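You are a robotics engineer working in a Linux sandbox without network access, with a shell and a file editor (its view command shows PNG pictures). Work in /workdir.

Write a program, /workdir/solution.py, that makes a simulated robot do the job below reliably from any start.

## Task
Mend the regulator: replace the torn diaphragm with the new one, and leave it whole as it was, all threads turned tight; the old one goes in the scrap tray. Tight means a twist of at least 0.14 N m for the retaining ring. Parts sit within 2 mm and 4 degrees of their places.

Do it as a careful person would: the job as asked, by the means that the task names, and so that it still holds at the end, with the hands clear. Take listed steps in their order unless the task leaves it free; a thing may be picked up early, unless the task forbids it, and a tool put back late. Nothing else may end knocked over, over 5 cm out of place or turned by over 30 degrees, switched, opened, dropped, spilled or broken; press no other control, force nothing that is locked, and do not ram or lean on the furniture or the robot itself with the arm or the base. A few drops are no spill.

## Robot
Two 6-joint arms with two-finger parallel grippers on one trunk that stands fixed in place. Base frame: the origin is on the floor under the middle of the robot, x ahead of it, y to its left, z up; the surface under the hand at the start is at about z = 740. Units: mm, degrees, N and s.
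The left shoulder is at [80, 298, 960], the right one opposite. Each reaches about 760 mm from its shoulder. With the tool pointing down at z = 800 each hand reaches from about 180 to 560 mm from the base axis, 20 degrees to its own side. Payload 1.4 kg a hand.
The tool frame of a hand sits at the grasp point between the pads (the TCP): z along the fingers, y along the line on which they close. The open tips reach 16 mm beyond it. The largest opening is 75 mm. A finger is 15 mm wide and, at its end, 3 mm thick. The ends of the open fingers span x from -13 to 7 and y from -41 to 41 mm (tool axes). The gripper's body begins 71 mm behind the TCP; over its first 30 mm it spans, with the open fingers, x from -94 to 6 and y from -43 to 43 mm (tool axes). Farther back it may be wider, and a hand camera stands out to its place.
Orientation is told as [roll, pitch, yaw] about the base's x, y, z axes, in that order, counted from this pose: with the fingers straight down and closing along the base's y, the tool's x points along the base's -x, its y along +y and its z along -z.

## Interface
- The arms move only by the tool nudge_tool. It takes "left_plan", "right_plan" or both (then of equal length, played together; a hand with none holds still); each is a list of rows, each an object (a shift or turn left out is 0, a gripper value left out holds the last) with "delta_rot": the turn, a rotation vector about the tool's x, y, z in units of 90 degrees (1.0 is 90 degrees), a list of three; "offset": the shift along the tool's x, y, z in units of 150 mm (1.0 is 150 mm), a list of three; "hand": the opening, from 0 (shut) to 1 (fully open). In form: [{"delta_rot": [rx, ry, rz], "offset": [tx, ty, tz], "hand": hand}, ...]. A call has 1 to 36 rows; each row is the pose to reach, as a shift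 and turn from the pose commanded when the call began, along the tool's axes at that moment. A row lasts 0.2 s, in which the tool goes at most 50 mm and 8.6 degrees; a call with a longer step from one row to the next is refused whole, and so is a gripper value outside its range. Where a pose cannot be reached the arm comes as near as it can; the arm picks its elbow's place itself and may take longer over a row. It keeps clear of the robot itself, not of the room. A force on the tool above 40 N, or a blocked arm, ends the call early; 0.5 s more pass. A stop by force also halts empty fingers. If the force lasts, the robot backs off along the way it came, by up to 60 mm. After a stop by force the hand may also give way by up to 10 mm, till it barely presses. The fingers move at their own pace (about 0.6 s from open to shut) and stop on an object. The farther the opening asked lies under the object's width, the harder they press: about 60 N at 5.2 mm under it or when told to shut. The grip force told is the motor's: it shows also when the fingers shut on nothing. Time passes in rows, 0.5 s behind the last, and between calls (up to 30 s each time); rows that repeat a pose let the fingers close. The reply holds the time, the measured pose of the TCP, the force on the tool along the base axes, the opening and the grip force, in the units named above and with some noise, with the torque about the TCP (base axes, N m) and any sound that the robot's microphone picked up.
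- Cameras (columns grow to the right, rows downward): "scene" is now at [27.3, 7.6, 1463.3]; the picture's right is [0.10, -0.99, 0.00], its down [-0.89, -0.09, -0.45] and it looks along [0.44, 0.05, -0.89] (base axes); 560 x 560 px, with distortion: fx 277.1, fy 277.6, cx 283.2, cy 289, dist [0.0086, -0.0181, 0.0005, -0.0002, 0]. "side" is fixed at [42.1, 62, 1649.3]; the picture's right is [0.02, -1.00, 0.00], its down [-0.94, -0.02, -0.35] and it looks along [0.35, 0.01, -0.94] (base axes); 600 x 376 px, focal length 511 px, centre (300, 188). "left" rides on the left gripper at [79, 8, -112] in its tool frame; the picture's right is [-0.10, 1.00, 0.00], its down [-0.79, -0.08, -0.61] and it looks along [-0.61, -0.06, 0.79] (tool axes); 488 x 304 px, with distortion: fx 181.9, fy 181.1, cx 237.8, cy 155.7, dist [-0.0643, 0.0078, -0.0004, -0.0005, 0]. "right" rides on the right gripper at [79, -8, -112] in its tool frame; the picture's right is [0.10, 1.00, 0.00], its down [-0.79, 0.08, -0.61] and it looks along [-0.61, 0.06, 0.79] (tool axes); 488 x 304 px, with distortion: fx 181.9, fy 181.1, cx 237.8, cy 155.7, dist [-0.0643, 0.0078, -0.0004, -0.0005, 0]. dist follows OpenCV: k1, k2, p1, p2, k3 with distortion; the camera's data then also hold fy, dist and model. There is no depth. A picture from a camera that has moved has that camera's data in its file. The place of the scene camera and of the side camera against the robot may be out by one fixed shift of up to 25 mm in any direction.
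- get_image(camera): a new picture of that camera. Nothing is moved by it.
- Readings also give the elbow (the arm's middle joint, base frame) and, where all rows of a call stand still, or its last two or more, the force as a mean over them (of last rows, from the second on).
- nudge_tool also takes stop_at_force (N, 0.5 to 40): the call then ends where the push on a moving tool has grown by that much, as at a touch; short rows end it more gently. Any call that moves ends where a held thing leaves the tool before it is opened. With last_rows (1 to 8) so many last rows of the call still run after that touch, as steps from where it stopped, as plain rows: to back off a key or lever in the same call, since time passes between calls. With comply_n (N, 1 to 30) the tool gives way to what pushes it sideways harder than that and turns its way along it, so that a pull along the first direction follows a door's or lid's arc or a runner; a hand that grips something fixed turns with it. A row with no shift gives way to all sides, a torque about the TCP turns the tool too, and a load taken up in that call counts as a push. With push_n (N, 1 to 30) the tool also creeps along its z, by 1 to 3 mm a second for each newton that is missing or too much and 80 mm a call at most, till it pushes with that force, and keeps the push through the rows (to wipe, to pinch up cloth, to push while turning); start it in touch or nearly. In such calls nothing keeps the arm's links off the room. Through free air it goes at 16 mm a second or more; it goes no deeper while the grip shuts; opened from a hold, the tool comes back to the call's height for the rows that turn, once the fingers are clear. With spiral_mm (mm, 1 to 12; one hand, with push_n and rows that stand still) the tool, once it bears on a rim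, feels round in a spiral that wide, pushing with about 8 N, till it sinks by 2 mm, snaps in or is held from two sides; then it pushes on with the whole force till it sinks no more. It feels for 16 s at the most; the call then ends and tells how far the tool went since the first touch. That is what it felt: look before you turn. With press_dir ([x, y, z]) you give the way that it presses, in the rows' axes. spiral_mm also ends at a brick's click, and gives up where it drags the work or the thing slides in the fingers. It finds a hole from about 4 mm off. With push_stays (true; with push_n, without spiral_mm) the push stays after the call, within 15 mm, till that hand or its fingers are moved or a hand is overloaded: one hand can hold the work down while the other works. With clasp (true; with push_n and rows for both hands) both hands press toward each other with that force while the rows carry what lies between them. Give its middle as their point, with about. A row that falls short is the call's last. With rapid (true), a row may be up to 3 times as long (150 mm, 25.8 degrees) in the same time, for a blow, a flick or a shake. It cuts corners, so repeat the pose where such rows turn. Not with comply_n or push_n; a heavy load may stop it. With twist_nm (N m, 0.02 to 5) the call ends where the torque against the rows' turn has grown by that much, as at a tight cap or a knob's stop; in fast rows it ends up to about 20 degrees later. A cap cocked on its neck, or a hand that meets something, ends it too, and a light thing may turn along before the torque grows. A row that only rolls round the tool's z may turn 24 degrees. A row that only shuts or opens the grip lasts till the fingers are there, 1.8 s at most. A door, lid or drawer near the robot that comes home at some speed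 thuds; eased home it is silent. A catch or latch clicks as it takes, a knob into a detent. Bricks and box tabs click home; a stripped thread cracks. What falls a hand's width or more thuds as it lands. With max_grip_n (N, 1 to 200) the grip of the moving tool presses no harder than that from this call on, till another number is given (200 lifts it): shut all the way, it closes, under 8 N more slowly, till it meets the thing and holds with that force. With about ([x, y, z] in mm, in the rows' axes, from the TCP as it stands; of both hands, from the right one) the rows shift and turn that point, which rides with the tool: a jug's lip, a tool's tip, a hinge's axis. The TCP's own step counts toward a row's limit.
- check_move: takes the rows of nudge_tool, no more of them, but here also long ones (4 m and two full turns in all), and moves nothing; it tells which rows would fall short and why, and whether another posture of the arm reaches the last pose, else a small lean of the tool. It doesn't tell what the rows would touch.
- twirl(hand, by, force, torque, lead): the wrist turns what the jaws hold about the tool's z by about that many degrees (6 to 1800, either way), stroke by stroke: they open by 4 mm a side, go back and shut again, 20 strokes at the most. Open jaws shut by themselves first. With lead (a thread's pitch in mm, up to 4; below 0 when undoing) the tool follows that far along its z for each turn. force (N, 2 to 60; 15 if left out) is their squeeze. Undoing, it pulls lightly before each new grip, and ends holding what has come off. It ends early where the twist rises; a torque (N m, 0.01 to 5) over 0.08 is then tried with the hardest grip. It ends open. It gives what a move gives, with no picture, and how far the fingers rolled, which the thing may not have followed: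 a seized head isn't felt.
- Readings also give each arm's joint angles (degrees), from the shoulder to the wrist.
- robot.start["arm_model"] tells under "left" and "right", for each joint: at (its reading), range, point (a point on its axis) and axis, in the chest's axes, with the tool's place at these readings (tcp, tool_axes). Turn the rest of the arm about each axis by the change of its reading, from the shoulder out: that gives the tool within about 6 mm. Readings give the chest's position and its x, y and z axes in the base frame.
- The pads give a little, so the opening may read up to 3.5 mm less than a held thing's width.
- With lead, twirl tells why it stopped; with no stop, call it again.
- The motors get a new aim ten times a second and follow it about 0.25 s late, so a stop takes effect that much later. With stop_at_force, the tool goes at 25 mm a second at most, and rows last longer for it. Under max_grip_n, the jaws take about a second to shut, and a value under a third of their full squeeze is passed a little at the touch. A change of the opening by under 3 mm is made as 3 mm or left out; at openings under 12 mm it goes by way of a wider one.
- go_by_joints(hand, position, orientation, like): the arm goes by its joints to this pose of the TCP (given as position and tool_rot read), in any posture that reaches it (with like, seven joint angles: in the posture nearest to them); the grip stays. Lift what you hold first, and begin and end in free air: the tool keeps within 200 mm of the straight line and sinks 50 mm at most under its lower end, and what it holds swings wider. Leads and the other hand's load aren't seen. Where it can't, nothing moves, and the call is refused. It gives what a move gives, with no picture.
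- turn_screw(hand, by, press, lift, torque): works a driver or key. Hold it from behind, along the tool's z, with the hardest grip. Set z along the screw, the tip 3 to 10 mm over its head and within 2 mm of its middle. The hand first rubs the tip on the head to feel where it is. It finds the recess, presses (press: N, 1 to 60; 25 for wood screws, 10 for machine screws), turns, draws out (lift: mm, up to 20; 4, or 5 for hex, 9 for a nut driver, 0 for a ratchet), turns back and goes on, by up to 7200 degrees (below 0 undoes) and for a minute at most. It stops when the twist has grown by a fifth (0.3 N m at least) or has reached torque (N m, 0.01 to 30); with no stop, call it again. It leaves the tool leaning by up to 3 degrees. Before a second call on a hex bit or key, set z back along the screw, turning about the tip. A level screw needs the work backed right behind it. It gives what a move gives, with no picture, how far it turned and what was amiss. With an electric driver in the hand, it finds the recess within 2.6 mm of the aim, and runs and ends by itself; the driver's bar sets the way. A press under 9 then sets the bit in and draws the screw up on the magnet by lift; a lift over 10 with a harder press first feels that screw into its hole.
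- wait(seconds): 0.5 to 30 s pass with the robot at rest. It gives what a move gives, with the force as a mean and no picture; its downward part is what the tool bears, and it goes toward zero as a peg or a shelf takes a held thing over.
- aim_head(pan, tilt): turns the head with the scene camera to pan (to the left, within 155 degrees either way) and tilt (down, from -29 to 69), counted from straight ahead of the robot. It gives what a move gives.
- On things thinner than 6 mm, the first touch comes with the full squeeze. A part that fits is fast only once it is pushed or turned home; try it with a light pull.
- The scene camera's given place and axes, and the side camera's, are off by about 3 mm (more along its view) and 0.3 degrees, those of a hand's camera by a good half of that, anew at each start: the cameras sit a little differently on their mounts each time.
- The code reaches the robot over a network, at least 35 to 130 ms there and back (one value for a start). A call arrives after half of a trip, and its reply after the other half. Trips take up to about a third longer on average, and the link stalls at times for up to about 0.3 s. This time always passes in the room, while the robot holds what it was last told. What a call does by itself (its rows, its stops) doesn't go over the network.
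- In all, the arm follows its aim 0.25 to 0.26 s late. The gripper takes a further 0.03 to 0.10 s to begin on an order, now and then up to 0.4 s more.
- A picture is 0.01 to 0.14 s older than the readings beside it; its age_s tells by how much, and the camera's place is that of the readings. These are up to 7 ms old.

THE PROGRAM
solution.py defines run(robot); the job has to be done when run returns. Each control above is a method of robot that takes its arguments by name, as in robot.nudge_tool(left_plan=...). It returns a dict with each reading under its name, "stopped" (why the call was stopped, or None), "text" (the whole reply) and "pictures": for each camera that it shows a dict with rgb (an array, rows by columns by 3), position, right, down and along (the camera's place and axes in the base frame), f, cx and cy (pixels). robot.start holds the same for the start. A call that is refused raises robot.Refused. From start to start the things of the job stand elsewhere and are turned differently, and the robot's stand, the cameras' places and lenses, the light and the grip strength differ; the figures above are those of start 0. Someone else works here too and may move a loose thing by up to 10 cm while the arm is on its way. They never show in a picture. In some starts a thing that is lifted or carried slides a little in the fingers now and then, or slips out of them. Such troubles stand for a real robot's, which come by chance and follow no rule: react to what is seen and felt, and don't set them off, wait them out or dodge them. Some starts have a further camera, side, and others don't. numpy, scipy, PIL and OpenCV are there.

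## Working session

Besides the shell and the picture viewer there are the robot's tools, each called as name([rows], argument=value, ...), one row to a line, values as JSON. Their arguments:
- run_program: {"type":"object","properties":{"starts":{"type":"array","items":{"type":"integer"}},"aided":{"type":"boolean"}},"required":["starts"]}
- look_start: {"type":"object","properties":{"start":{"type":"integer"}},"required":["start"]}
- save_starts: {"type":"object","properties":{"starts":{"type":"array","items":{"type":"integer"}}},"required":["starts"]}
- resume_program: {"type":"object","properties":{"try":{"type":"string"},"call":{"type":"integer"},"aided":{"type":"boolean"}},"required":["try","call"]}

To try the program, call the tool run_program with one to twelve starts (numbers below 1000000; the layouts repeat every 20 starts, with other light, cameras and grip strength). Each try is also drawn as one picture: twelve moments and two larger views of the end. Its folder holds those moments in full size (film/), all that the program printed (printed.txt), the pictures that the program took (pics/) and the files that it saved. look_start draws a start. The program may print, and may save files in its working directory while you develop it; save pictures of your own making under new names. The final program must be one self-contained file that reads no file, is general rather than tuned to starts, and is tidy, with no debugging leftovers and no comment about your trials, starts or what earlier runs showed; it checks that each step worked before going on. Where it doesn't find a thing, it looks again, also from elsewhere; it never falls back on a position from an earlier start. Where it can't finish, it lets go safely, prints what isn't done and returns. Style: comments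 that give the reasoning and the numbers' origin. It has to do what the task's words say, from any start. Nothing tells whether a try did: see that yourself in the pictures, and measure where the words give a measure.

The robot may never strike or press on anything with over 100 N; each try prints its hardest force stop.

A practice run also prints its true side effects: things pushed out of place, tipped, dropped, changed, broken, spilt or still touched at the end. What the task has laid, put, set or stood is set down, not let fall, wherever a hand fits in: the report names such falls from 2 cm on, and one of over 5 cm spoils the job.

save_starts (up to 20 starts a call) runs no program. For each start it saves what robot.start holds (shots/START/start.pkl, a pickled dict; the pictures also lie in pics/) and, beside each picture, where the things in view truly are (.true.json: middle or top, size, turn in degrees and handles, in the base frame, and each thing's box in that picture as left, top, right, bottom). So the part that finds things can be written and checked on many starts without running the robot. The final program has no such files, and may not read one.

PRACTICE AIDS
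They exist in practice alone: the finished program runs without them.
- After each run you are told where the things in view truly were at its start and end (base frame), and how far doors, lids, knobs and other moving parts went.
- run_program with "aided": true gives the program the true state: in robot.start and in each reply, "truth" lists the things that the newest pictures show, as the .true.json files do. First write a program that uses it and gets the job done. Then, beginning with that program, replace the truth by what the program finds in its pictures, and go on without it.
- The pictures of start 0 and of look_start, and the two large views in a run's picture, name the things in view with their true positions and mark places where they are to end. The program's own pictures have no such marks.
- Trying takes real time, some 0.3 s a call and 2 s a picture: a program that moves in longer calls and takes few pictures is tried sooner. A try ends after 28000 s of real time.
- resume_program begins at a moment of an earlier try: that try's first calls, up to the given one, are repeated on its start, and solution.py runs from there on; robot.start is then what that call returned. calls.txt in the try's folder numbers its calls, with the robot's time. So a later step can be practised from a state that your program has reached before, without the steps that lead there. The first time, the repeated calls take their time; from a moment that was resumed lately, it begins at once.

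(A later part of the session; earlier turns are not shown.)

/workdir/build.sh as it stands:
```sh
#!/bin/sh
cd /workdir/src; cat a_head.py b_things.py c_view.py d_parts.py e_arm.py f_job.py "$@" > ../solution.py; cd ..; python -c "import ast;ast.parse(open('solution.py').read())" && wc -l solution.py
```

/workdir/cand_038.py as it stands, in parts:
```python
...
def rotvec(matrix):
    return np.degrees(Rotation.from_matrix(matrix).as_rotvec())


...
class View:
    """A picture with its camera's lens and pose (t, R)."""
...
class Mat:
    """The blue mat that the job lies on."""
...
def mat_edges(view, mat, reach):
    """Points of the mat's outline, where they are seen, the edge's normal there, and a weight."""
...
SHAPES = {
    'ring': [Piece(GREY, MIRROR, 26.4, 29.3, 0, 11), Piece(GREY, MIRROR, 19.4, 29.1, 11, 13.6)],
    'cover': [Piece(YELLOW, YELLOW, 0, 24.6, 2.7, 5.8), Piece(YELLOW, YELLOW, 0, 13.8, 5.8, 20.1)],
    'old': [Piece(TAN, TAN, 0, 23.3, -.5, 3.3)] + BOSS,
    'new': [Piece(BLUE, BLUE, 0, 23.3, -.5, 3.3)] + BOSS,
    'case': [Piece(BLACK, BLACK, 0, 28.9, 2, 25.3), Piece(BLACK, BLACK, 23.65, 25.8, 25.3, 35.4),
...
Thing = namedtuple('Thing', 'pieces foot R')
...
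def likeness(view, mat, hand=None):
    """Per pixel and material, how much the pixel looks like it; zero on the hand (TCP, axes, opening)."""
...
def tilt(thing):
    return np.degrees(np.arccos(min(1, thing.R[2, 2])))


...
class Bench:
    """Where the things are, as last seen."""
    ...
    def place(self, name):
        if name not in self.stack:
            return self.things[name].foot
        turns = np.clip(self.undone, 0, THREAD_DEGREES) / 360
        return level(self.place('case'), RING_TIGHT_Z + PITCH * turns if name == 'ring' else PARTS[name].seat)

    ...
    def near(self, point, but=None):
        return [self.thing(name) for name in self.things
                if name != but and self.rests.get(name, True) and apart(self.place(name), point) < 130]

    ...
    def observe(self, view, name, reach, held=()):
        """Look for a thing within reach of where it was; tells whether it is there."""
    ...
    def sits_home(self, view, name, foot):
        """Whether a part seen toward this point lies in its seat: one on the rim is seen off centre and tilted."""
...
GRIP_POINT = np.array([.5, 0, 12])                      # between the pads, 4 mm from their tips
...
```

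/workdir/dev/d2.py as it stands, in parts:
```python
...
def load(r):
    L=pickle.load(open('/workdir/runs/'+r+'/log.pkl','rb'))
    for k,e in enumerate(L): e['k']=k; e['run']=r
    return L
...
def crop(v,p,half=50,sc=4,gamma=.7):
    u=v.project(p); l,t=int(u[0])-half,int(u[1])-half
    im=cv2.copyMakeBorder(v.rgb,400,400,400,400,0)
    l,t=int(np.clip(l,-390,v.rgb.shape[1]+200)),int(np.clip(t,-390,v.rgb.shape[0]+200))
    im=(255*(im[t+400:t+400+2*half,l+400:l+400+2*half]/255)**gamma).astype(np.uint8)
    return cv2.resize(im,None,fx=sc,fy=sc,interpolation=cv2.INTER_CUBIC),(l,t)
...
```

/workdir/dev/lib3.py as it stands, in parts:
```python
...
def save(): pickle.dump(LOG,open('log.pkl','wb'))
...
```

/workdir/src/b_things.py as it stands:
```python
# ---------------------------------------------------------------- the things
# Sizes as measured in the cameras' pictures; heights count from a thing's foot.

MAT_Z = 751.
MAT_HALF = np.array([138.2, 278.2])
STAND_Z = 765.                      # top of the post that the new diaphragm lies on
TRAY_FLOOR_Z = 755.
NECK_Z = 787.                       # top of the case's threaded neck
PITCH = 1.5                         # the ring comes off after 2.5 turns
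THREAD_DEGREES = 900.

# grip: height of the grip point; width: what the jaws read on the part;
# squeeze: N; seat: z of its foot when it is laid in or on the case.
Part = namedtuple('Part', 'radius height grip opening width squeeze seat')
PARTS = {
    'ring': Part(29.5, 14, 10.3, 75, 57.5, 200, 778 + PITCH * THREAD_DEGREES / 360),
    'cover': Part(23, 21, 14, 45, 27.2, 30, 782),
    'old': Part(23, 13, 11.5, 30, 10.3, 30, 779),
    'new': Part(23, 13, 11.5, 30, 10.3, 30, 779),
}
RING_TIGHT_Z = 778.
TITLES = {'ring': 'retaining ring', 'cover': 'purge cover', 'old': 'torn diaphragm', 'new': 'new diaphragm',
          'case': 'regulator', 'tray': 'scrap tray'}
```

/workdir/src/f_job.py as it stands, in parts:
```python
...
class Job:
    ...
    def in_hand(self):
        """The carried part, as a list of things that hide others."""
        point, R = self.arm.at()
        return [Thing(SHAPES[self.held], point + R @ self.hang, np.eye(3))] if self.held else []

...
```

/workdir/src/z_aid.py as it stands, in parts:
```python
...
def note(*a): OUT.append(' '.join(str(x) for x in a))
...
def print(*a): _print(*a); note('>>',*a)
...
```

```bash
cd /workdir/runs/038_start109; ls pics | grep png | tr '\n' ' '; echo; awk '$2>200 && $2<330' calls.txt | awk '{printf "%s:%s:%s ", $1,$2,substr($4,1,3)}'
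```

```text
000_left.png 000_right.png 000_scene.png 000_side.png 005_scene.png 007_left.png 011_left.png 013_left.png 017_left.png 020_left.png 033_left.png 036_left.png 052_left.png 055_left.png 068_left.png 071_left.png 087_left.png 090_left.png 102_left.png 105_left.png 115_left.png 118_left.png 127_left.png 129_left.png 137_left.png 142_left.png 144_left.png 151_left.png 159_left.png 163_right.png 167_right.png 169_right.png 172_right.png 176_right.png 179_right.png 187_right.png 195_right.png 202_left.png 204_left.png 210_left.png 213_left.png 228_left.png 229_left.png 233_left.png 235_left.png 242_left.png 244_left.png 257_left.png 258_left.png 262_left.png 264_left.png 272_left.png 274_left.png 283_left.png 286_left.png 288_left.png 290_left.png 293_left.png 295_left.png 299_left.png 302_left.png 314_left.png 316_left.png 318_left.png 321_left.png 323_left.png 325_left.png 327_left.png 329_left.png 331_left.png 333_left.png 335_left.png 337_left.png 339_left.png 341_left.png 343_left.png 345_left.png 347_left.png 349_left.png 352_left.png 354_left.png 356_left.png 358_left.png 360_left.png 362_left.png 364_left.png 366_left.png 368_left.png 370_left.png 372_left.png 374_left.png 380_left.png 382_left.png 384_left.png 386_left.png 388_left.png 390_left.png 392_left.png 394_left.png 396_left.png 398_left.png 400_left.png 402_left.png 404_left.png 406_left.png 408_left.png 410_left.png 416_left.png 418_left.png 420_left.png 422_left.png 424_left.png 426_left.png 428_left.png 430_left.png 432_left.png 434_left.png 436_left.png 438_left.png 440_left.png 442_left.png 445_left.png 447_left.png 452_left.png 454_left.png 456_left.png 458_left.png 460_left.png 462_left.png 464_left.png 466_left.png 468_left.png 470_left.png 472_left.png 474_left.png 476_left.png 479_left.png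 481_left.png 483_left.png 488_left.png 490_left.png 492_left.png 494_left.png 496_left.png 498_left.png 500_left.png 502_left.png 504_left.png 506_left.png 508_left.png 510_left.png 512_left.png 515_left.png 517_left.png 519_left.png 
168:201.1:nud 169:203.7:nud 170:206.3:nud 171:207.2:nud 172:208.2:nud 173:208.3:get 174:209.3:nud 175:209.4:get 176:210.6:nud 177:212.2:nud 178:213.3:nud 179:214.3:nud 180:216.1:nud 181:216.2:get 182:217.4:nud 183:217.5:get 184:218.9:nud 185:219.7:nud 186:220.5:nud 187:221.5:nud 188:222.4:nud 189:223.8:nud 190:225.6:nud 191:227.2:nud 192:229.4:nud 193:230.2:nud 194:230.9:nud 195:231.9:nud 196:233.3:nud 197:233.3:get 198:233.7:get 199:235.2:nud 200:236.9:nud 201:237.7:nud 202:237.8:get 203:238.7:nud 204:238.8:get 205:239.9:nud 206:241.7:nud 207:243.0:nud 208:244.4:nud 209:246.1:nud 210:246.3:get 211:247.6:nud 212:247.7:get 213:249.1:nud 214:250.1:nud 215:251.0:nud 216:252.4:nud 217:254.2:nud 218:255.8:nud 219:257.3:nud 220:258.1:nud 221:258.9:nud 222:259.9:nud 223:261.3:nud 224:261.3:get 225:261.6:get 226:263.1:nud 227:265.0:nud 228:265.8:nud 229:265.9:get 230:266.8:nud 231:266.8:get 232:268.2:nud 233:269.0:nud 234:270.5:nud 235:271.7:nud 236:273.3:nud 237:275.1:nud 238:275.1:get 239:276.6:nud 240:276.7:get 241:278.3:nud 242:279.5:nud 243:280.6:nud 244:282.2:nud 245:284.0:nud 246:285.4:nud 247:287.0:nud 248:287.0:get 249:289.7:nud 250:290.5:nud 251:290.6:get 252:292.1:nud 253:292.1:get 254:294.5:nud 255:294.5:get 256:295.5:nud 257:296.6:nud 258:296.7:get 259:298.3:nud 260:298.3:get 261:299.3:nud 262:300.5:nud 263:300.5:get 264:301.5:nud 265:302.6:nud 266:302.7:get 267:303.7:nud 268:304.6:nud 269:305.6:nud 270:306.8:nud 271:307.8:nud 272:308.7:nud 273:309.7:nud 274:311.1:nud 275:311.9:nud 276:312.6:nud 277:313.6:nud 278:313.7:get 279:315.0:nud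 280:315.1:get 281:316.2:nud 282:316.3:get 283:317.4:nud 284:317.4:get 285:318.6:nud 286:318.6:get 287:319.6:nud 288:319.9:get 289:321.0:nud 290:321.1:get 291:322.2:nud 292:322.3:get 293:323.4:nud 294:323.5:get 295:324.6:nud 296:324.7:get 297:325.6:nud 298:325.7:get 299:326.8:nud 300:326.9:get 301:328.0:nud 302:328.1:get 303:329.0:nud 304:329.1:get 
```

```bash
cd /workdir/runs/038_start109; python - <<'E'
from PIL import Image, ImageDraw
import json
ns=[257,258,262,264,272,274,283,286,288,290,293,295,299,302,314,316]
W=Image.new('RGB',(488*4,304*4))
for i,n in enumerate(ns):
    im=Image.open('pics/%03d_left.png'%n).convert('RGB'); d=ImageDraw.Draw(im)
    j=json.load(open('pics/%03d_left.json'%n))
    d.text((4,4),'%d %s'%(n,[round(x) for x in j['position']]),fill='yellow')
    W.paste(im,(488*(i%4),304*(i//4)))
W.save('/workdir/tmp/s109a.png')
E
```

```text
(no output)
```

View /workdir/tmp/s109a.png

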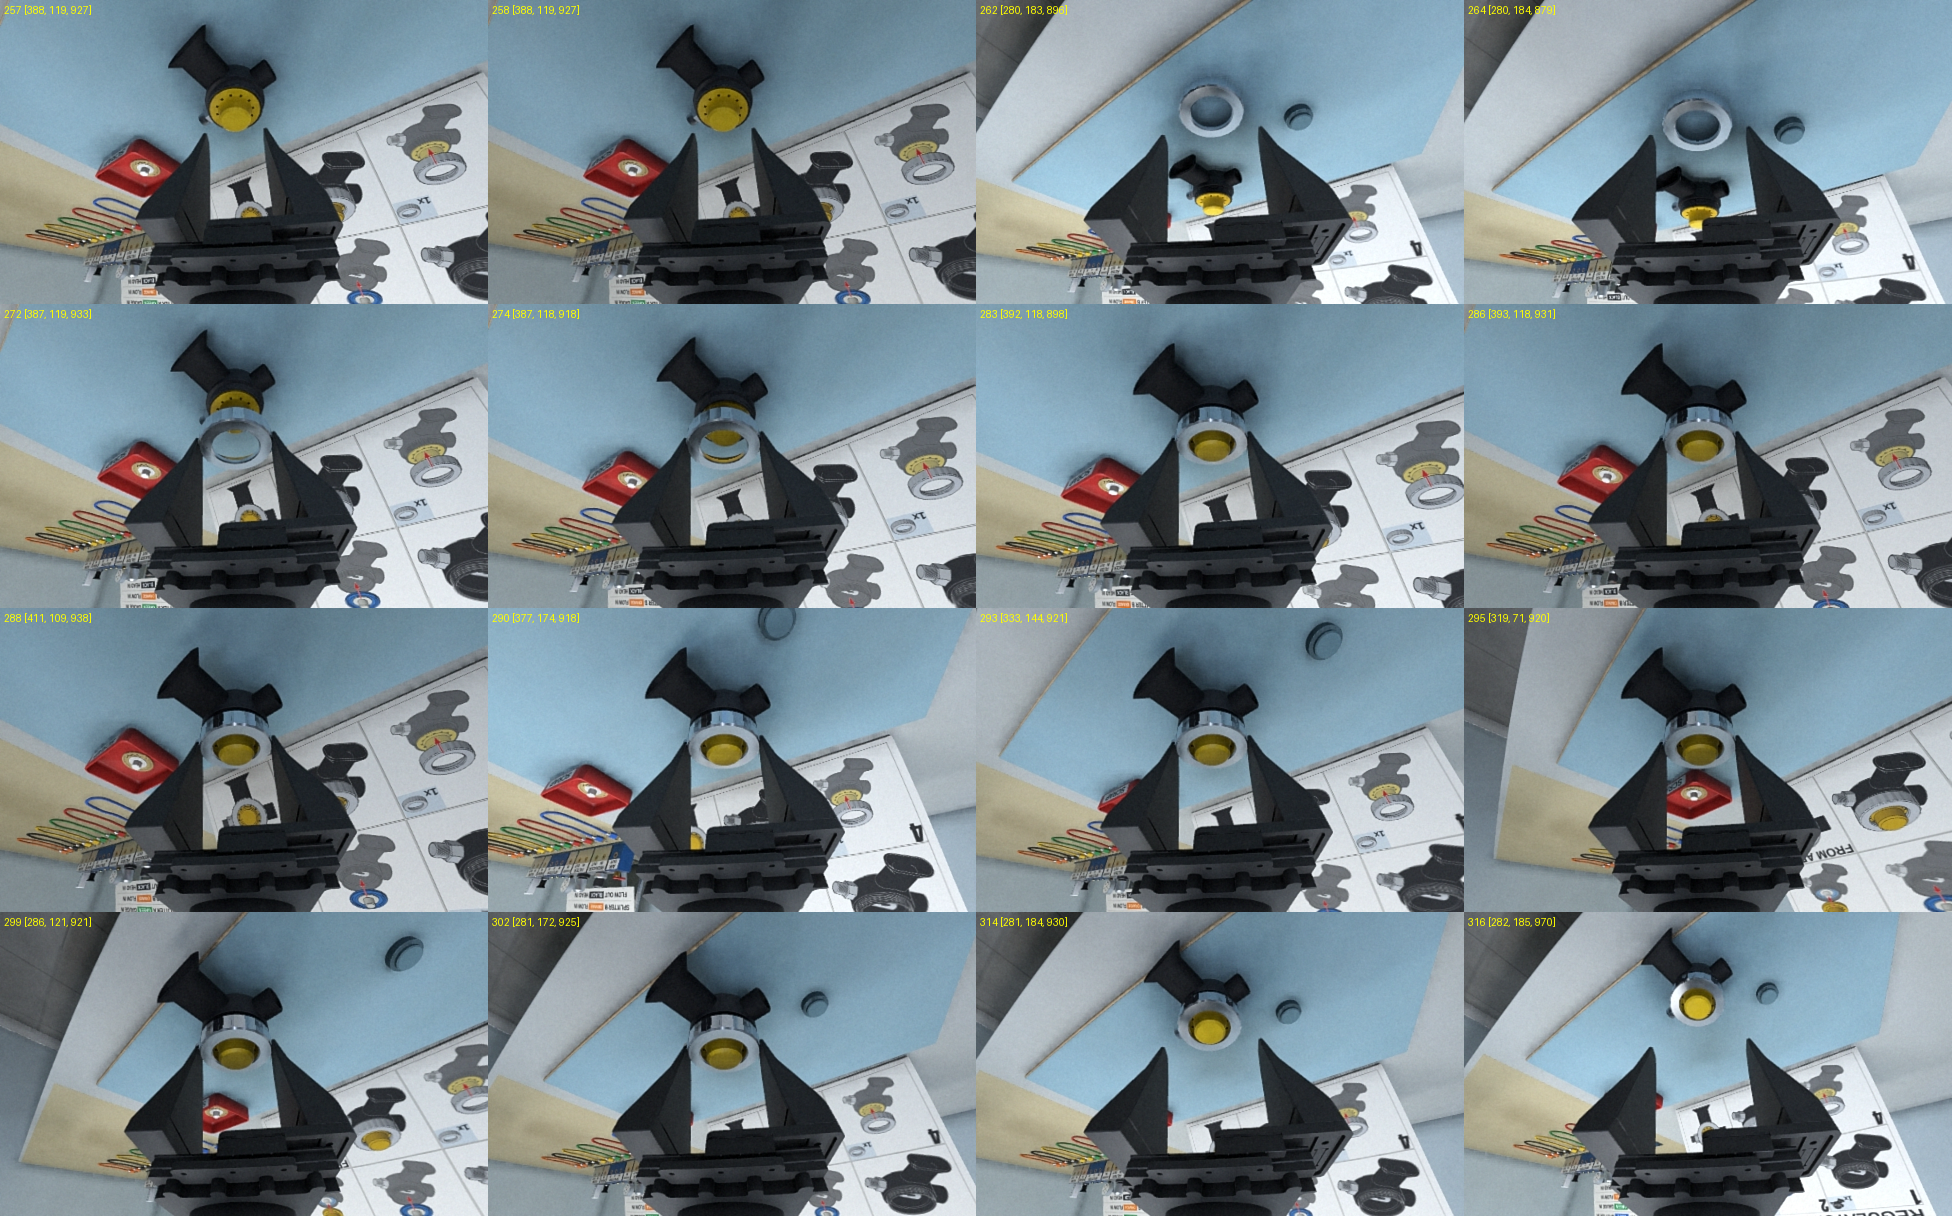

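```bash
cd /workdir; cat src/z_aid.py; cat src/z_seat.py; grep -h -i "seat\|home" runs/037_start*/printed.txt | head -60; ls runs/037_start94
```

```text
import pickle, time, traceback, copy, sys
np.set_printoptions(precision=1,suppress=True,linewidth=200)
LOG=[]; OUT=[]
def note(*a): OUT.append(' '.join(str(x) for x in a))
_print=print
def print(*a): _print(*a); note('>>',*a)
NAMES={'ring':'retaining ring','cover':'purge cover','old':'torn diaphragm','new':'new diaphragm','case':'regulator case','tray':'scrap tray'}
def true_of(truth,name):
    for t in truth or []:
        if t['name']==NAMES.get(name,name):
            c=np.array(t['centre']); yaw=wrap(t['yaw']+90); c[2]=t['foot_top_z'][0]
            if name=='case': c=c+rot(yaw*UP)@[17,2,0]
            return c,yaw,t['tilt']
def frame_of(truth,mat):
    b=true_of(truth,'regulator job board')
    return None if not b else (lambda p: mat.points((p-b[0])[:2])+UP*(p[2]-MAT_Z))
JOB=[]
_observe,_refine,_sits,_bare=Bench.observe,refine,Bench.sits_home,bareness
LAST=[]
def refine(*a): r=_refine(*a); LAST.append(r); return r
def observe(s,view,name,reach,held=()):
    ok=_observe(s,view,name,reach,held); n='case' if name in s.stack else name; th,share=LAST[-1]; j=JOB[0]
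    t=true_of(j.truth,n); f=frame_of(j.truth,s.mat); ex=''
    if t and f: ex='err %s tilt %d'%(th.foot-f(t[0]),t[2])+(' yawerr %.0f'%wrap(yaw_of(th.R)-t[1]-s.mat.yaw) if n=='case' else '')
    note('   #%d see'%(len(LOG)-1),n,'OK' if ok else 'MISSED','%.2f'%share,th.foot,'%.0f'%yaw_of(th.R) if n=='case' else s.rests.get(n),ex,'edges',j.arm and j.arm.edges)
    return ok
def tri(s,views,name):
    ok=_tri(s,views,name); th=s.things[name]; j=JOB[0]; f=frame_of(j.truth,s.mat); t=[x for x in j.truth or [] if x['name']==NAMES[name]]
    note('  TRI',name,ok,'share %.2f'%LAST[-1][1],th.foot,'tilt %.0f'%tilt(th),th.R[:,2]*10,t and f and 'true tilt %d mid err %s'%(t[0]['tilt'],th.foot+PARTS[name].height/2*th.R[:,2]-f(np.array(t[0]['centre']))),'#%d'%(len(LOG)-1)); return ok
_tri=Bench.triangulate; Bench.triangulate=tri
def sits(s,view,name,foot):
    ok=_sits(s,view,name,foot); t,c=true_of(JOB[0].truth,name),true_of(JOB[0].truth,'case')
    note('  SITS',name,ok,'off %.1f tilt %.1f'%(apart(LAST[-2][0].foot,s.place('case')),tilt(LAST[-1][0])),'true',t and c and (t[0]-c[0],t[2])); return ok
def bareness(view,spot,held):
    r=_bare(view,spot,held); note('   bare %.2f'%r,spot); return r
Bench.observe,Bench.sits_home=observe,sits
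_Job=Job
class Job(_Job):
    truth=None; step=''
    def __init__(s,robot): super().__init__(robot); JOB[:]=[s]
    def call(s,name,**k):
        st=super().call(name,**k); o=s.reading; a,b=o['text'].split('time_s',1); ex=(a+b.split('head pan, tilt')[-1].split(']',1)[-1]).replace('\n',' ; ').strip(' ;')
        ex=ex.replace('stops so far: ','#')
        if len(ex)>3: note('   !!',o['time_s'],ex[:300])
        return st
    def picture(s,camera):
        tidy()
        o=s.robot.get_image(camera=camera); s.truth=o.get('truth'); pic=o['pictures'][camera]; v=View(pic); b=s.bench
        LOG.append(dict(cam=camera,pic=dict(pic),view=v,truth=s.truth,step=s.step,held=s.held,hang=s.hang,
            bench=b and dict(mat=(b.mat.centre,b.mat.yaw),things={k:(t.foot,t.R) for k,t in b.things.items()},stack=list(b.stack),rests=dict(b.rests),undone=b.undone,stand=b.stand),
            reading={k:x for k,x in s.reading.items() if k not in('pictures','text','truth','arm_model')}))
        return v
    def look(s):
        n=len(LAST); v=super().look(); LOG[-1]['hand']=s.arm.pose()+(float(s.arm.read('width')),)
        if s.held:
            t=true_of(s.truth,s.held); f=frame_of(s.truth,s.bench.mat)
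            note('   #%d held'%(len(LOG)-1),s.held,s.hang,'slid %.1f tilt %.1f share %.2f'%(np.linalg.norm(s.hang-s.first_hang),tilt(LAST[-1][0]),LAST[-2][1]),s.crooked,t and f and 'err %s tilt %d'%(s.in_hand()[0].foot-f(t[0]),t[2]))
        return v
    def st(s,tag):
        a=s.arm; g,R=a.at(); note('  %-12s t%.0f %s'%(tag,s.reading['time_s'],a.side),g,'aim',g-a.aimed()[0],'yaw %.0f'%yaw_of(R),'F',a.read('force'),'Tz %.2f'%a.read('wrist_torque')[2],'w',a.read('width'),a.read('grasp_force'))
    def go(s,*a,**k):
        super().go(*a,**k)
        if k.get('push'): s.st('push %d'%k['push'])
    def end_stroke(s,*a,**k):
        r=super().end_stroke(*a,**k); t,c=true_of(s.truth,'ring'),true_of(s.truth,'case'); note('  STROKE %.0f drag %.2f'%(a[0],r),'undone %.0f'%s.bench.undone,'true rel',t and c and wrap(t[1]-c[1])); return r
    def grasp(s,name,*a,**k): super().grasp(name,*a,**k); s.st('grasp '+name)
    def attempt(s,step,tries):
        note('STEP',s.reading['time_s'],([t for t,_ in s.steps()]+["x"]*9)[min(8,len([o for o in OUT if o.startswith('STEP')]))]); s.step=OUT[-1]; return super().attempt(step,tries)
def tidy():
    for e in LOG[-2:]:
        v=e.pop('view',None)
        if v: e.update(t=v.t,R=v.R)
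    open('notes.txt','w').write('\n'.join(OUT)+'\n')
def dump():
    tidy()
    pickle.dump(LOG,open('log.pkl','wb')); open('notes.txt','w').write('\n'.join(OUT)+'\n')
_run=run
def run(robot):
    LOG.append(dict(cam=None,start={k:x for k,x in robot.start.items() if k!='pictures'}))
    try: _run(robot)
    except Exception: traceback.print_exc(file=sys.stdout)
    dump()


_Job2=Job
class Job(_Job2):
    inject=None
    def slide_in(s,yaw):
        hang=s.hang; R=down(yaw,s.lean); h=heading(yaw); name=s.held
        if s.inject is not None:
            d=s.inject[0]*h+s.inject[1]*np.cross(UP,h)+s.inject[2]*UP
            f=frame_of(s.truth,s.bench.mat); t,c=true_of(s.truth,s.held),true_of(s.truth,'case')
            own=f and t and c and (f(t[0])-s.in_hand()[0].foot)-(f(c[0])-s.bench.place('case'))
            s.hang=s.hang-R.T@d; s.total=None if own is None else np.array([(own+d)@h,(own+d)@np.cross(UP,h),(own+d)[2]])
        try: super().slide_in(yaw)
        finally: s.hang=hang
        note('SLIDE',name,'inj',s.inject,'total',s.inject is not None and s.total,'high %.1f'%(s.in_hand()[0].foot[2]-PARTS[name].seat)); s.inject=None
    def trials(s,name,n):
        rng=np.random.default_rng(int(abs(s.bench.stand[1])*100)+len(name))
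        for k in range(n):
            s.inject=rng.normal(0,1,3)*[2.2,1.8,1.2]; s.total=None
            ok=s.attempt(lambda: s.carry(name,'case'),1)
            t,c=true_of(s.truth,name),true_of(s.truth,'case')
            note('TRIAL',name,'ok',ok,'true',t and c and (t[0]-c[0],t[2]),'#%d'%(len(LOG)-1)); s.inject=None
            if not ok: s.attempt(s.recover,2)
            if not s.attempt(s.take_ring_off if name=='ring' else lambda: s.carry(name,'mat'),3): raise SystemError
    def steps(s):
        st=super().steps()
        return st[:6]+[('t',lambda: s.trials('ring',12))]+st[6:]
calls.txt
film
film.png
log.pkl
notes.txt
pics
printed.txt
solution.py
```

```bash
cd /workdir; cat > src/z_high.py <<'E'


_Job3=Job
class Job(_Job3):
    def slide_in(s,yaw):
        super().slide_in(yaw)
        note('SLIDE',s.held,'high %.1f'%(s.in_hand()[0].foot[2]-PARTS[s.held].seat),'hang',s.hang,'first',s.first_hang)
E
./build.sh z_aid.py z_high.py; grep -h "SITS ring" runs/03[3-7]_start*/notes.txt | head -70; grep -h "SLIDE ring" runs/*/notes.txt | awk '{print $NF}' | sort -n | tr '\n' ' '
```

```text
1382 solution.py
  SITS ring True off 0.4 tilt 2.3 true (array([ 0.4,  0.7, 31. ]), 0)
  SITS ring True off 0.5 tilt 1.7 true (array([-0.6,  0.9, 31. ]), 0)
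  SITS ring True off 0.6 tilt 1.7 true (array([ 0.5,  0.4, 31. ]), 0)
  SITS ring True off 0.7 tilt 1.5 true (array([-0.4,  1.1, 31. ]), 0)
  SITS ring True off 0.5 tilt 1.5 true (array([-0.5,  1.4, 31. ]), 0)
  SITS ring True off 0.4 tilt 1.7 true (array([-0.5,  0.4, 31. ]), 0)
  SITS ring True off 0.6 tilt 1.5 true (array([ 0.5,  0.4, 31. ]), 0)
  SITS ring True off 0.6 tilt 2.1 true (array([ 0.6,  0.1, 31. ]), 0)
  SITS ring True off 0.9 tilt 1.5 true (array([-0.3, -0.2, 31. ]), 0)
  SITS ring True off 0.7 tilt 1.5 true (array([-0.3, -0.2, 31. ]), 0)
  SITS ring True off 0.8 tilt 1.5 true (array([-0.3,  0.8, 31. ]), 0)
  SITS ring True off 0.9 tilt 1.7 true (array([-0.2,  0.5, 31. ]), 0)
  SITS ring True off 0.4 tilt 2.4 true (array([-0.4,  0.1, 31. ]), 0)
  SITS ring True off 0.4 tilt 1.5 true (array([-0.1,  1.2, 31. ]), 0)
  SITS ring True off 0.5 tilt 1.7 true (array([ 0.2,  0.4, 31. ]), 0)
  SITS ring True off 0.6 tilt 2.3 true (array([-0.7,  0.1, 31. ]), 0)
  SITS ring True off 0.8 tilt 2.3 true (array([-0.9,  0.7, 31. ]), 0)
  SITS ring True off 0.4 tilt 1.5 true (array([-0.7,  0.1, 31. ]), 0)
  SITS ring True off 0.6 tilt 3.0 true (array([ 0.3,  0.1, 31. ]), 0)
  SITS ring True off 1.0 tilt 2.3 true (array([-0.5,  0.8, 31. ]), 0)
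  SITS ring False off 73.8 tilt 0.0 true (array([78.6, 50.3,  0. ]), 180)
  SITS ring False off 90.0 tilt 0.0 true (array([78.6, 50.3,  0. ]), 180)
  SITS ring False off 348.9 tilt 0.0 true (array([78.6, 50.3,  0. ]), 180)
  SITS ring False off 95.6 tilt 0.0 true (array([78.6, 50.3,  0. ]), 180)
  SITS ring False off 73.8 tilt 0.0 true (array([78.6, 50.3,  0. ]), 180)
  SITS ring False off 94.7 tilt 0.0 true (array([78.6, 50.3,  0. ]), 180)
  SITS ring True off 0.6 tilt 0.8 true (array([ 0.3,  0.2, 31. ]), 0)
  SITS ring True off 1.1 tilt 1.7 true (array([ 0.2,  0.4, 31. ]), 0)
  SITS ring True off 1.2 tilt 2.7 true (array([-0.1,  0.4, 31. ]), 0)
  SITS ring True off 0.4 tilt 1.7 true (array([-0.5,  0.8, 31. ]), 0)
  SITS ring True off 0.8 tilt 2.7 true (array([-0.3,  0.8, 31. ]), 0)
  SITS ring True off 0.7 tilt 2.1 true (array([-0.6,  0.9, 31. ]), 0)
  SITS ring True off 1.0 tilt 1.1 true (array([ 0.4, -0.1, 31. ]), 0)
  SITS ring True off 1.0 tilt 2.3 true (array([-0.2,  0.5, 31. ]), 0)
  SITS ring True off 0.8 tilt 0.8 true (array([-0.1,  0.2, 31. ]), 0)
  SITS ring True off 0.7 tilt 0.8 true (array([-0.1,  1.2, 31. ]), 0)
  SITS ring True off 0.9 tilt 1.5 true (array([-0.1,  1.2, 31. ]), 0)
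  SITS ring True off 0.9 tilt 3.0 true (array([-0.1,  1.2, 31. ]), 0)
  SITS ring True off 0.6 tilt 1.5 true (array([-0.7,  0.3, 31. ]), 0)
  SITS ring True off 0.3 tilt 1.5 true (array([-0.2,  0.5, 31. ]), 0)
  SITS ring True off 0.9 tilt 2.3 true (array([ 0.3,  0.1, 31. ]), 0)
  SITS ring True off 1.0 tilt 2.3 true (array([-0.8,  1.4, 31. ]), 0)
  SITS ring True off 1.2 tilt 0.8 true (array([-0.3,  0.8, 31. ]), 0)
  SITS ring True off 1.1 tilt 1.5 true (array([ 0.3,  1.1, 31. ]), 0)
  SITS ring True off 0.3 tilt 4.4 true (array([ 0.,  1., 31.]), 0)
  SITS ring True off 0.6 tilt 1.5 true (array([-0.3, -0.2, 31. ]), 0)
-0.8 -0.1 0.3 0.4 
```

run_program(starts=[109], aided=true)

```text
start 109: the program ran to its end; ended at 423 s after 346 calls; force stops 0; side effects: none; picture: runs/039_start109/film.png
truly, at the start (base frame, mm): new diaphragm middle [425.0, 205.0, 771.0], turned 90.0 degrees; purge cover middle [480.0, 70.0, 792.0], turned -90.0 degrees; retaining ring middle [480.0, 70.0, 785.0], turned -90.0 degrees; scrap top [510.0, -125.0, 755.0], turned -90.0 degrees; scrap tray middle [510.0, -125.0, 765.0], turned -90.0 degrees; regulator case middle [463.0, 68.0, 769.0], turned -90.0 degrees; regulator job board middle [455.0, 70.0, 752.0], turned -90.0 degrees; regulator leaflet middle [720.0, 112.0, 873.0], turned -88.0 degrees; blue hose middle [602.0, -355.0, 744.0]
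truly, at the end (base frame, mm): new diaphragm middle [478.0, 69.0, 785.0], turned 68.0 degrees; purge cover middle [478.0, 69.0, 792.0], turned -93.0 degrees; retaining ring middle [478.0, 69.0, 785.0], turned -89.0 degrees; torn diaphragm middle [513.0, -128.0, 761.0], turned -107.0 degrees; scrap top [510.0, -125.0, 755.0], turned -90.0 degrees; blue hose middle [602.0, -355.0, 744.0]; red hose middle [602.0, -473.0, 744.0]; scrap tray middle [510.0, -125.0, 765.0], turned -90.0 degrees; regulator case middle [461.0, 67.0, 769.0], turned -91.0 degrees; regulator job board middle [455.0, 70.0, 752.0], turned -90.0 degrees
The regulator is mended and tight, and the torn diaphragm lies in the scrap tray.
```

```bash
cd /workdir; sed -n '/STEP.*cover back/,/STROKE/p' runs/039_start109/notes.txt | cut -c1-200; cat runs/038_start109/pics/283_left.json; ls tmp/*.py dev | tr '\n' ' '
```

```text
STEP 232.1 put the purge cover back
   #40 see cover OK 0.88 [384.3  -8.6 751. ] mat err [-0.2 -0.   0. ] tilt 0 edges 100
   #41 see cover OK 0.87 [384.1  -8.6 751. ] mat err [-0.4 -0.   0. ] tilt 0 edges 81
  grasp cover  t241 left [383.8  -8.  762.5] aim [-0.3  0.6 -2.4] yaw -43 F [-0.2  0.1  3. ] Tz 0.00 w 27.1 27.4
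   #42 held cover [ 2.  -0.2 11.4] slid 0.2 tilt 0.7 share 0.87 False err [ 0.4  2.1 -0.1] tilt 0
   #42 see case OK 0.89 [479.8  78.4 751. ] 6 err [-0.4  2.2  0. ] tilt 0 yawerr -0 edges 99
   #43 held cover [ 2.9 -0.2 11.9] slid 1.0 tilt 0.0 share 0.88 False err [0.1 1.9 0.1] tilt 0
   #43 see case OK 0.91 [479.8  78.2 751. ] 6 err [-0.4  2.   0. ] tilt 0 yawerr 0 edges 83
  push 1       t254 left [481.8  76.8 803.6] aim [-0.2 -0.4  4.5] yaw -28 F [ 0.6 -1.1  2.4] Tz -0.02 w 27.1 27.8
  push 1       t255 left [477.5  78.1 799.9] aim [ 2.9 -3.1  0.8] yaw -28 F [ 3.4 -1.4 -1.1] Tz 0.03 w 27.1 28.6
  push 1       t257 left [478.2  77.4 794.5] aim [ 0.8 -2.3 -1.7] yaw -28 F [-0.3  0.3 -0.1] Tz -0.03 w 27.1 28.0
  push 3       t258 left [479.8  77.7 793.1] aim [ 1.5 -1.5 -1.1] yaw -28 F [-0.6  0.5  2.6] Tz -0.01 w 27.1 28.1
SLIDE cover high -1.1 hang [ 2.9 -0.2 11.9] first [ 2.  -0.  11.4]
   #44 see cover OK 0.93 [482.8  76.2 778. ] askew err [ 2.2 -0.2 -4. ] tilt 0 edges 104
   #45 see case OK 0.90 [479.8  78.2 751. ] 6 err [-0.4  2.   0. ] tilt 0 yawerr 0 edges 105
  SITS cover True off 1.3 tilt 1.5 true (array([ 0.3,  0.2, 31. ]), 0)
STEP 262.5 screw the retaining ring on tight
   #46 see ring OK 0.77 [374.7 142.1 751. ] mat err [-0.8  0.7  0. ] tilt 0 edges 165
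   #47 see ring OK 0.83 [375.2 141.9 751. ] mat err [-0.3  0.4  0. ] tilt 0 edges 151
  grasp ring   t271 left [374.9 141.7 761. ] aim [-0.4 -0.2 -0.3] yaw -27 F [-1.8 -0.2  1.2] Tz -0.01 w 57.1 58.9
   #48 held ring [ 1.6 -0.3  9.5] slid 0.6 tilt 0.7 share 0.60 False err [0.1 0.7 1.1] tilt 1
   #48 see case OK 0.90 [479.8  77.2 751. ] 5 err [-0.4  1.   0. ] tilt 0 yawerr -1 edges 98
   #49 held ring [1.8 0.2 9.7] slid 0.4 tilt 1.5 share 0.70 False err [-0.6  1.4  1.5] tilt 1
   #49 see case OK 0.90 [480.3  77.2 751. ] 6 err [0.1 1.  0. ] tilt 0 yawerr 0 edges 102
  push 1       t284 left [476.5  79.9 796. ] aim [ 1.4  0.3 -0.6] yaw -28 F [0.9 0.3 0.3] Tz 0.00 w 57.1 59.0
  push 1       t285 left [479.4  78.2 794.4] aim [-3.2  2.5 -2.3] yaw -28 F [-1.2  1.1 -0.3] Tz -0.01 w 57.1 59.0
  push 1       t287 left [481.6  77.4 792.1] aim [-0.8  1.7 -1.7] yaw -28 F [1.1 0.  1. ] Tz 0.04 w 57.1 58.4
  push 3       t289 left [481.9  77.6 791.9] aim [0.3 1.4 0.3] yaw -28 F [-0.6  0.5  2.9] Tz 0.02 w 57.1 58.8
SLIDE ring high 0.3 hang [1.8 0.2 9.7] first [2.  0.  9.8]
   #50 see ring OK 0.81 [483.6  75.9 778. ] askew err [ 2.  -0.5 -4. ] tilt 0 edges 111
   #51 see case OK 0.92 [481.3  77.2 751. ] 6 err [0.1 1.  0. ] tilt 0 yawerr -0 edges 110
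  SITS ring True off 0.2 tilt 1.7 true (array([ 0.3,  0.2, 31. ]), 0)
   #52 see case OK 0.91 [482.   75.7 751. ] 5 err [ 0.8 -0.5  0. ] tilt 0 yawerr -1 edges 160
  grasp ring   t300 left [481.7  76.  791.2] aim [-0.3  0.4 -0.8] yaw 56 F [-0.1  1.   1.1] Tz 0.03 w 57.8 59.0
  push 10      t301 left [481.3  75.7 789.4] aim [-0.4 -0.3 -1.8] yaw 56 F [ 1.   0.  11.6] Tz 0.01 w 57.8 58.9
  push 10      t305 left [480.9  75.1 789.2] aim [-0.8 -1.  -2. ] yaw -112 F [ 1.6 -0.9  6.8] Tz 0.07 w 57.8 58.8
   #53 see case OK 0.87 [482.3  78.7 751. ] 3 err [1.  2.8 0. ] tilt 0 yawerr -1 edges 147
  STROKE -168 drag 0.01 undone 734 true rel 15.0
{"position": [391.9, 118.2, 898.2], "right": [0.531, 0.8461, 0.0452], "down": [0.4945, -0.3528, 0.7943], "along": [0.6881, -0.3994, -0.6057], "f": 181.9, "cx": 237.8, "cy": 155.7, "fy": 181.1, "dist": [-0.0643, 0.0078, -0.0004, -0.0005, 0], "model": "radial", "age_s": 0.04}tmp/bare.py tmp/cal.py tmp/cal2.py tmp/cal3.py tmp/cal4.py tmp/cal5.py tmp/carve.py tmp/d_edges.py tmp/dr.py tmp/false.py tmp/fing.py tmp/fr.py tmp/fr2.py tmp/free.py tmp/free2.py tmp/geo.py tmp/geo2.py tmp/geo3.py tmp/gz.py tmp/h.py tmp/k.py tmp/k2.py tmp/kin.py tmp/moved.py tmp/moves.py tmp/o.py tmp/obs.py tmp/obs2.py tmp/ov.py tmp/r.py tmp/reg.py tmp/rel.py tmp/rise.py tmp/s.py tmp/sc.py tmp/stat.py tmp/sup.py tmp/true.py tmp/v1.py tmp/v2.py tmp/v3.py  dev: d2.py data.py e1.py e10.py e11.py e12.py e13.py e14.py e15.py e16.py e2.py e3.py e4.py e5.py e6.py e7.py e8.py e9.py geo.py ik.py lib0.py lib1.py lib2.py lib3.py mont.py vis0.py viz.py 
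```

```bash
cd /workdir; cat > tmp/r109.py <<'E'
import sys,json,pickle; sys.path.insert(0,'/workdir')
from cand_038 import *
import cand_038 as S
from PIL import Image
np.set_printoptions(precision=1,suppress=True)
L=pickle.load(open('runs/039_start109/log.pkl','rb'))
e=L[49]; g=View(e['pic']); b=e['bench']
dt=e['t']-g.t; dR=e['R']@g.R.T
print('given',g.t,'dt',dt,rotvec(dR))
mat=Mat(*b['mat'])
def load(n):
    p=json.load(open('runs/038_start109/pics/%03d_left.json'%n)); p['rgb']=np.array(Image.open('runs/038_start109/pics/%03d_left.png'%n).convert('RGB'))
    v=View(p); t0,R0=v.t,v.R
    v.t=v.t+dt; v.R=dR@v.R
    print(n,'given',t0,'edges',len(mat_edges(v,mat,3)[0]))
    tcp,R,w=e['hand']
    Rh=v.R@e['R'].T@R; th=v.t+v.R@e['R'].T@(tcp-e['t'])
    v.like=likeness(v,mat,(th,Rh,w))
    return v,th,Rh
def bench():
    B=Bench(mat); B.things={k:Thing(SHAPES[k],f,R) for k,(f,R) in b['things'].items()}; B.stack=list(b['stack']); B.rests=dict(b['rests']); B.stand=b['stand']; return B
_r=S.refine
def refine(*a):
    r=_r(*a); print('    refine',len(a[1][0].pieces),r[0].foot,'tilt %.1f c %.2f'%(tilt(r[0]),r[1])); return r
S.refine=refine
if __name__=='__main__':
  for n in (272,274,283,286,288):
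    v,tcp,R=load(n); B=bench(); point=tcp+R@GRIP_POINT; foot=point+R@e['hang']
    print('  foot',foot,'high',foot[2]-PARTS['ring'].seat)
    thing=Thing(SHAPES['ring'],foot,np.eye(3))
    sight=(thing.foot-v.t)/np.linalg.norm(thing.foot-v.t)
    shifts=np.c_[[R[:,1],np.cross(sight,R[:,1])],np.zeros((2,3))]
    th,c=S.refine([v],[thing],B.near(point),shifts); print('  hang',R.T@(th.foot-point))
    print('  case',B.observe(v,'case',12,[th]),B.place('case'))
    B=bench()
    if n==283: print('  sits',B.sits_home(v,'ring',foot))
E
python tmp/r109.py
```

```text
given [384.7 119.  919.9] dt [ 6.7 16.9 -0.9] [-0.2  1.6 -0.8]
272 given [387.3 119.  932.9] edges 92
  foot [481.6  79.2 820.4] high 38.617325797089734
    refine 2 [483.   79.4 821.4] tilt 0.0 c 0.59
  hang [0.3 0.5 8.8]
    refine 10 [483.3  78.2 751. ] tilt 0.0 c 0.90
  case True [483.3  78.2 751. ]
274 given [386.9 118.  917.7] edges 95
  foot [480.6  78.3 804.6] high 22.860370132489038
    refine 2 [481.3  78.1 805.3] tilt 0.0 c 0.72
  hang [0.7 0.  9. ]
    refine 10 [484.   78.2 751. ] tilt 0.0 c 0.92
  case True [484.   78.2 751. ]
283 given [391.9 118.2 898.2] edges 84
  foot [487.6  78.3 786.8] high 5.022494964360931
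    refine 2 [486.1  77.9 785.7] tilt 0.0 c 0.59
  hang [ 2.9 -1.2 10.3]
    refine 10 [488.3  77.4 751. ] tilt 0.0 c 0.92
  case True [488.3  77.4 751. ]
    refine 10 [488.8  77.7 751. ] tilt 0.0 c 0.88
    refine 2 [491.6  76.2 781.8] tilt 0.0 c 0.73
    refine 2 [490.6  77.2 781.8] tilt 5.4 c 0.83
  sits False
286 given [393.4 118.3 930.8] edges 90
  foot [486.2  80.1 816.2] high 34.49395738683461
    refine 2 [487.7  81.5 816.9] tilt 0.0 c 0.58
  hang [0.7 1.8 9. ]
    refine 10 [510.3  67.2 751. ] tilt 0.0 c 0.86
  case True [510.3  67.2 751. ]
288 given [411.2 108.6 938.5] edges 71
  foot [506.2  70.1 825.9] high 44.12986068019575
    refine 2 [509.1  70.9 827.9] tilt 0.0 c 0.46
  hang [-1.   1.7  8. ]
    refine 10 [501.8  50.7 751. ] tilt 0.0 c 0.73
  case True [501.8  50.7 751. ]
```

```bash
cd /workdir; python - <<'E'
from PIL import Image, ImageDraw
ns=[('038_start109',274),('038_start109',283),('038_start109',286),('038_start109',288),('038_start109',302),('038_start109',314)]
W=Image.new('RGB',(640*3,600*2))
for i,(r,n) in enumerate(ns):
    im=Image.open('runs/%s/pics/%03d_left.png'%(r,n)).convert('RGB').crop((155,25,315,175)).resize((640,600),Image.LANCZOS); d=ImageDraw.Draw(im)
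    d.text((4,4),'%d'%n,fill='yellow')
    W.paste(im,(640*(i%3),600*(i//3)))
W.save('/workdir/tmp/s109b.png')
E
```

```text
(no output)
```

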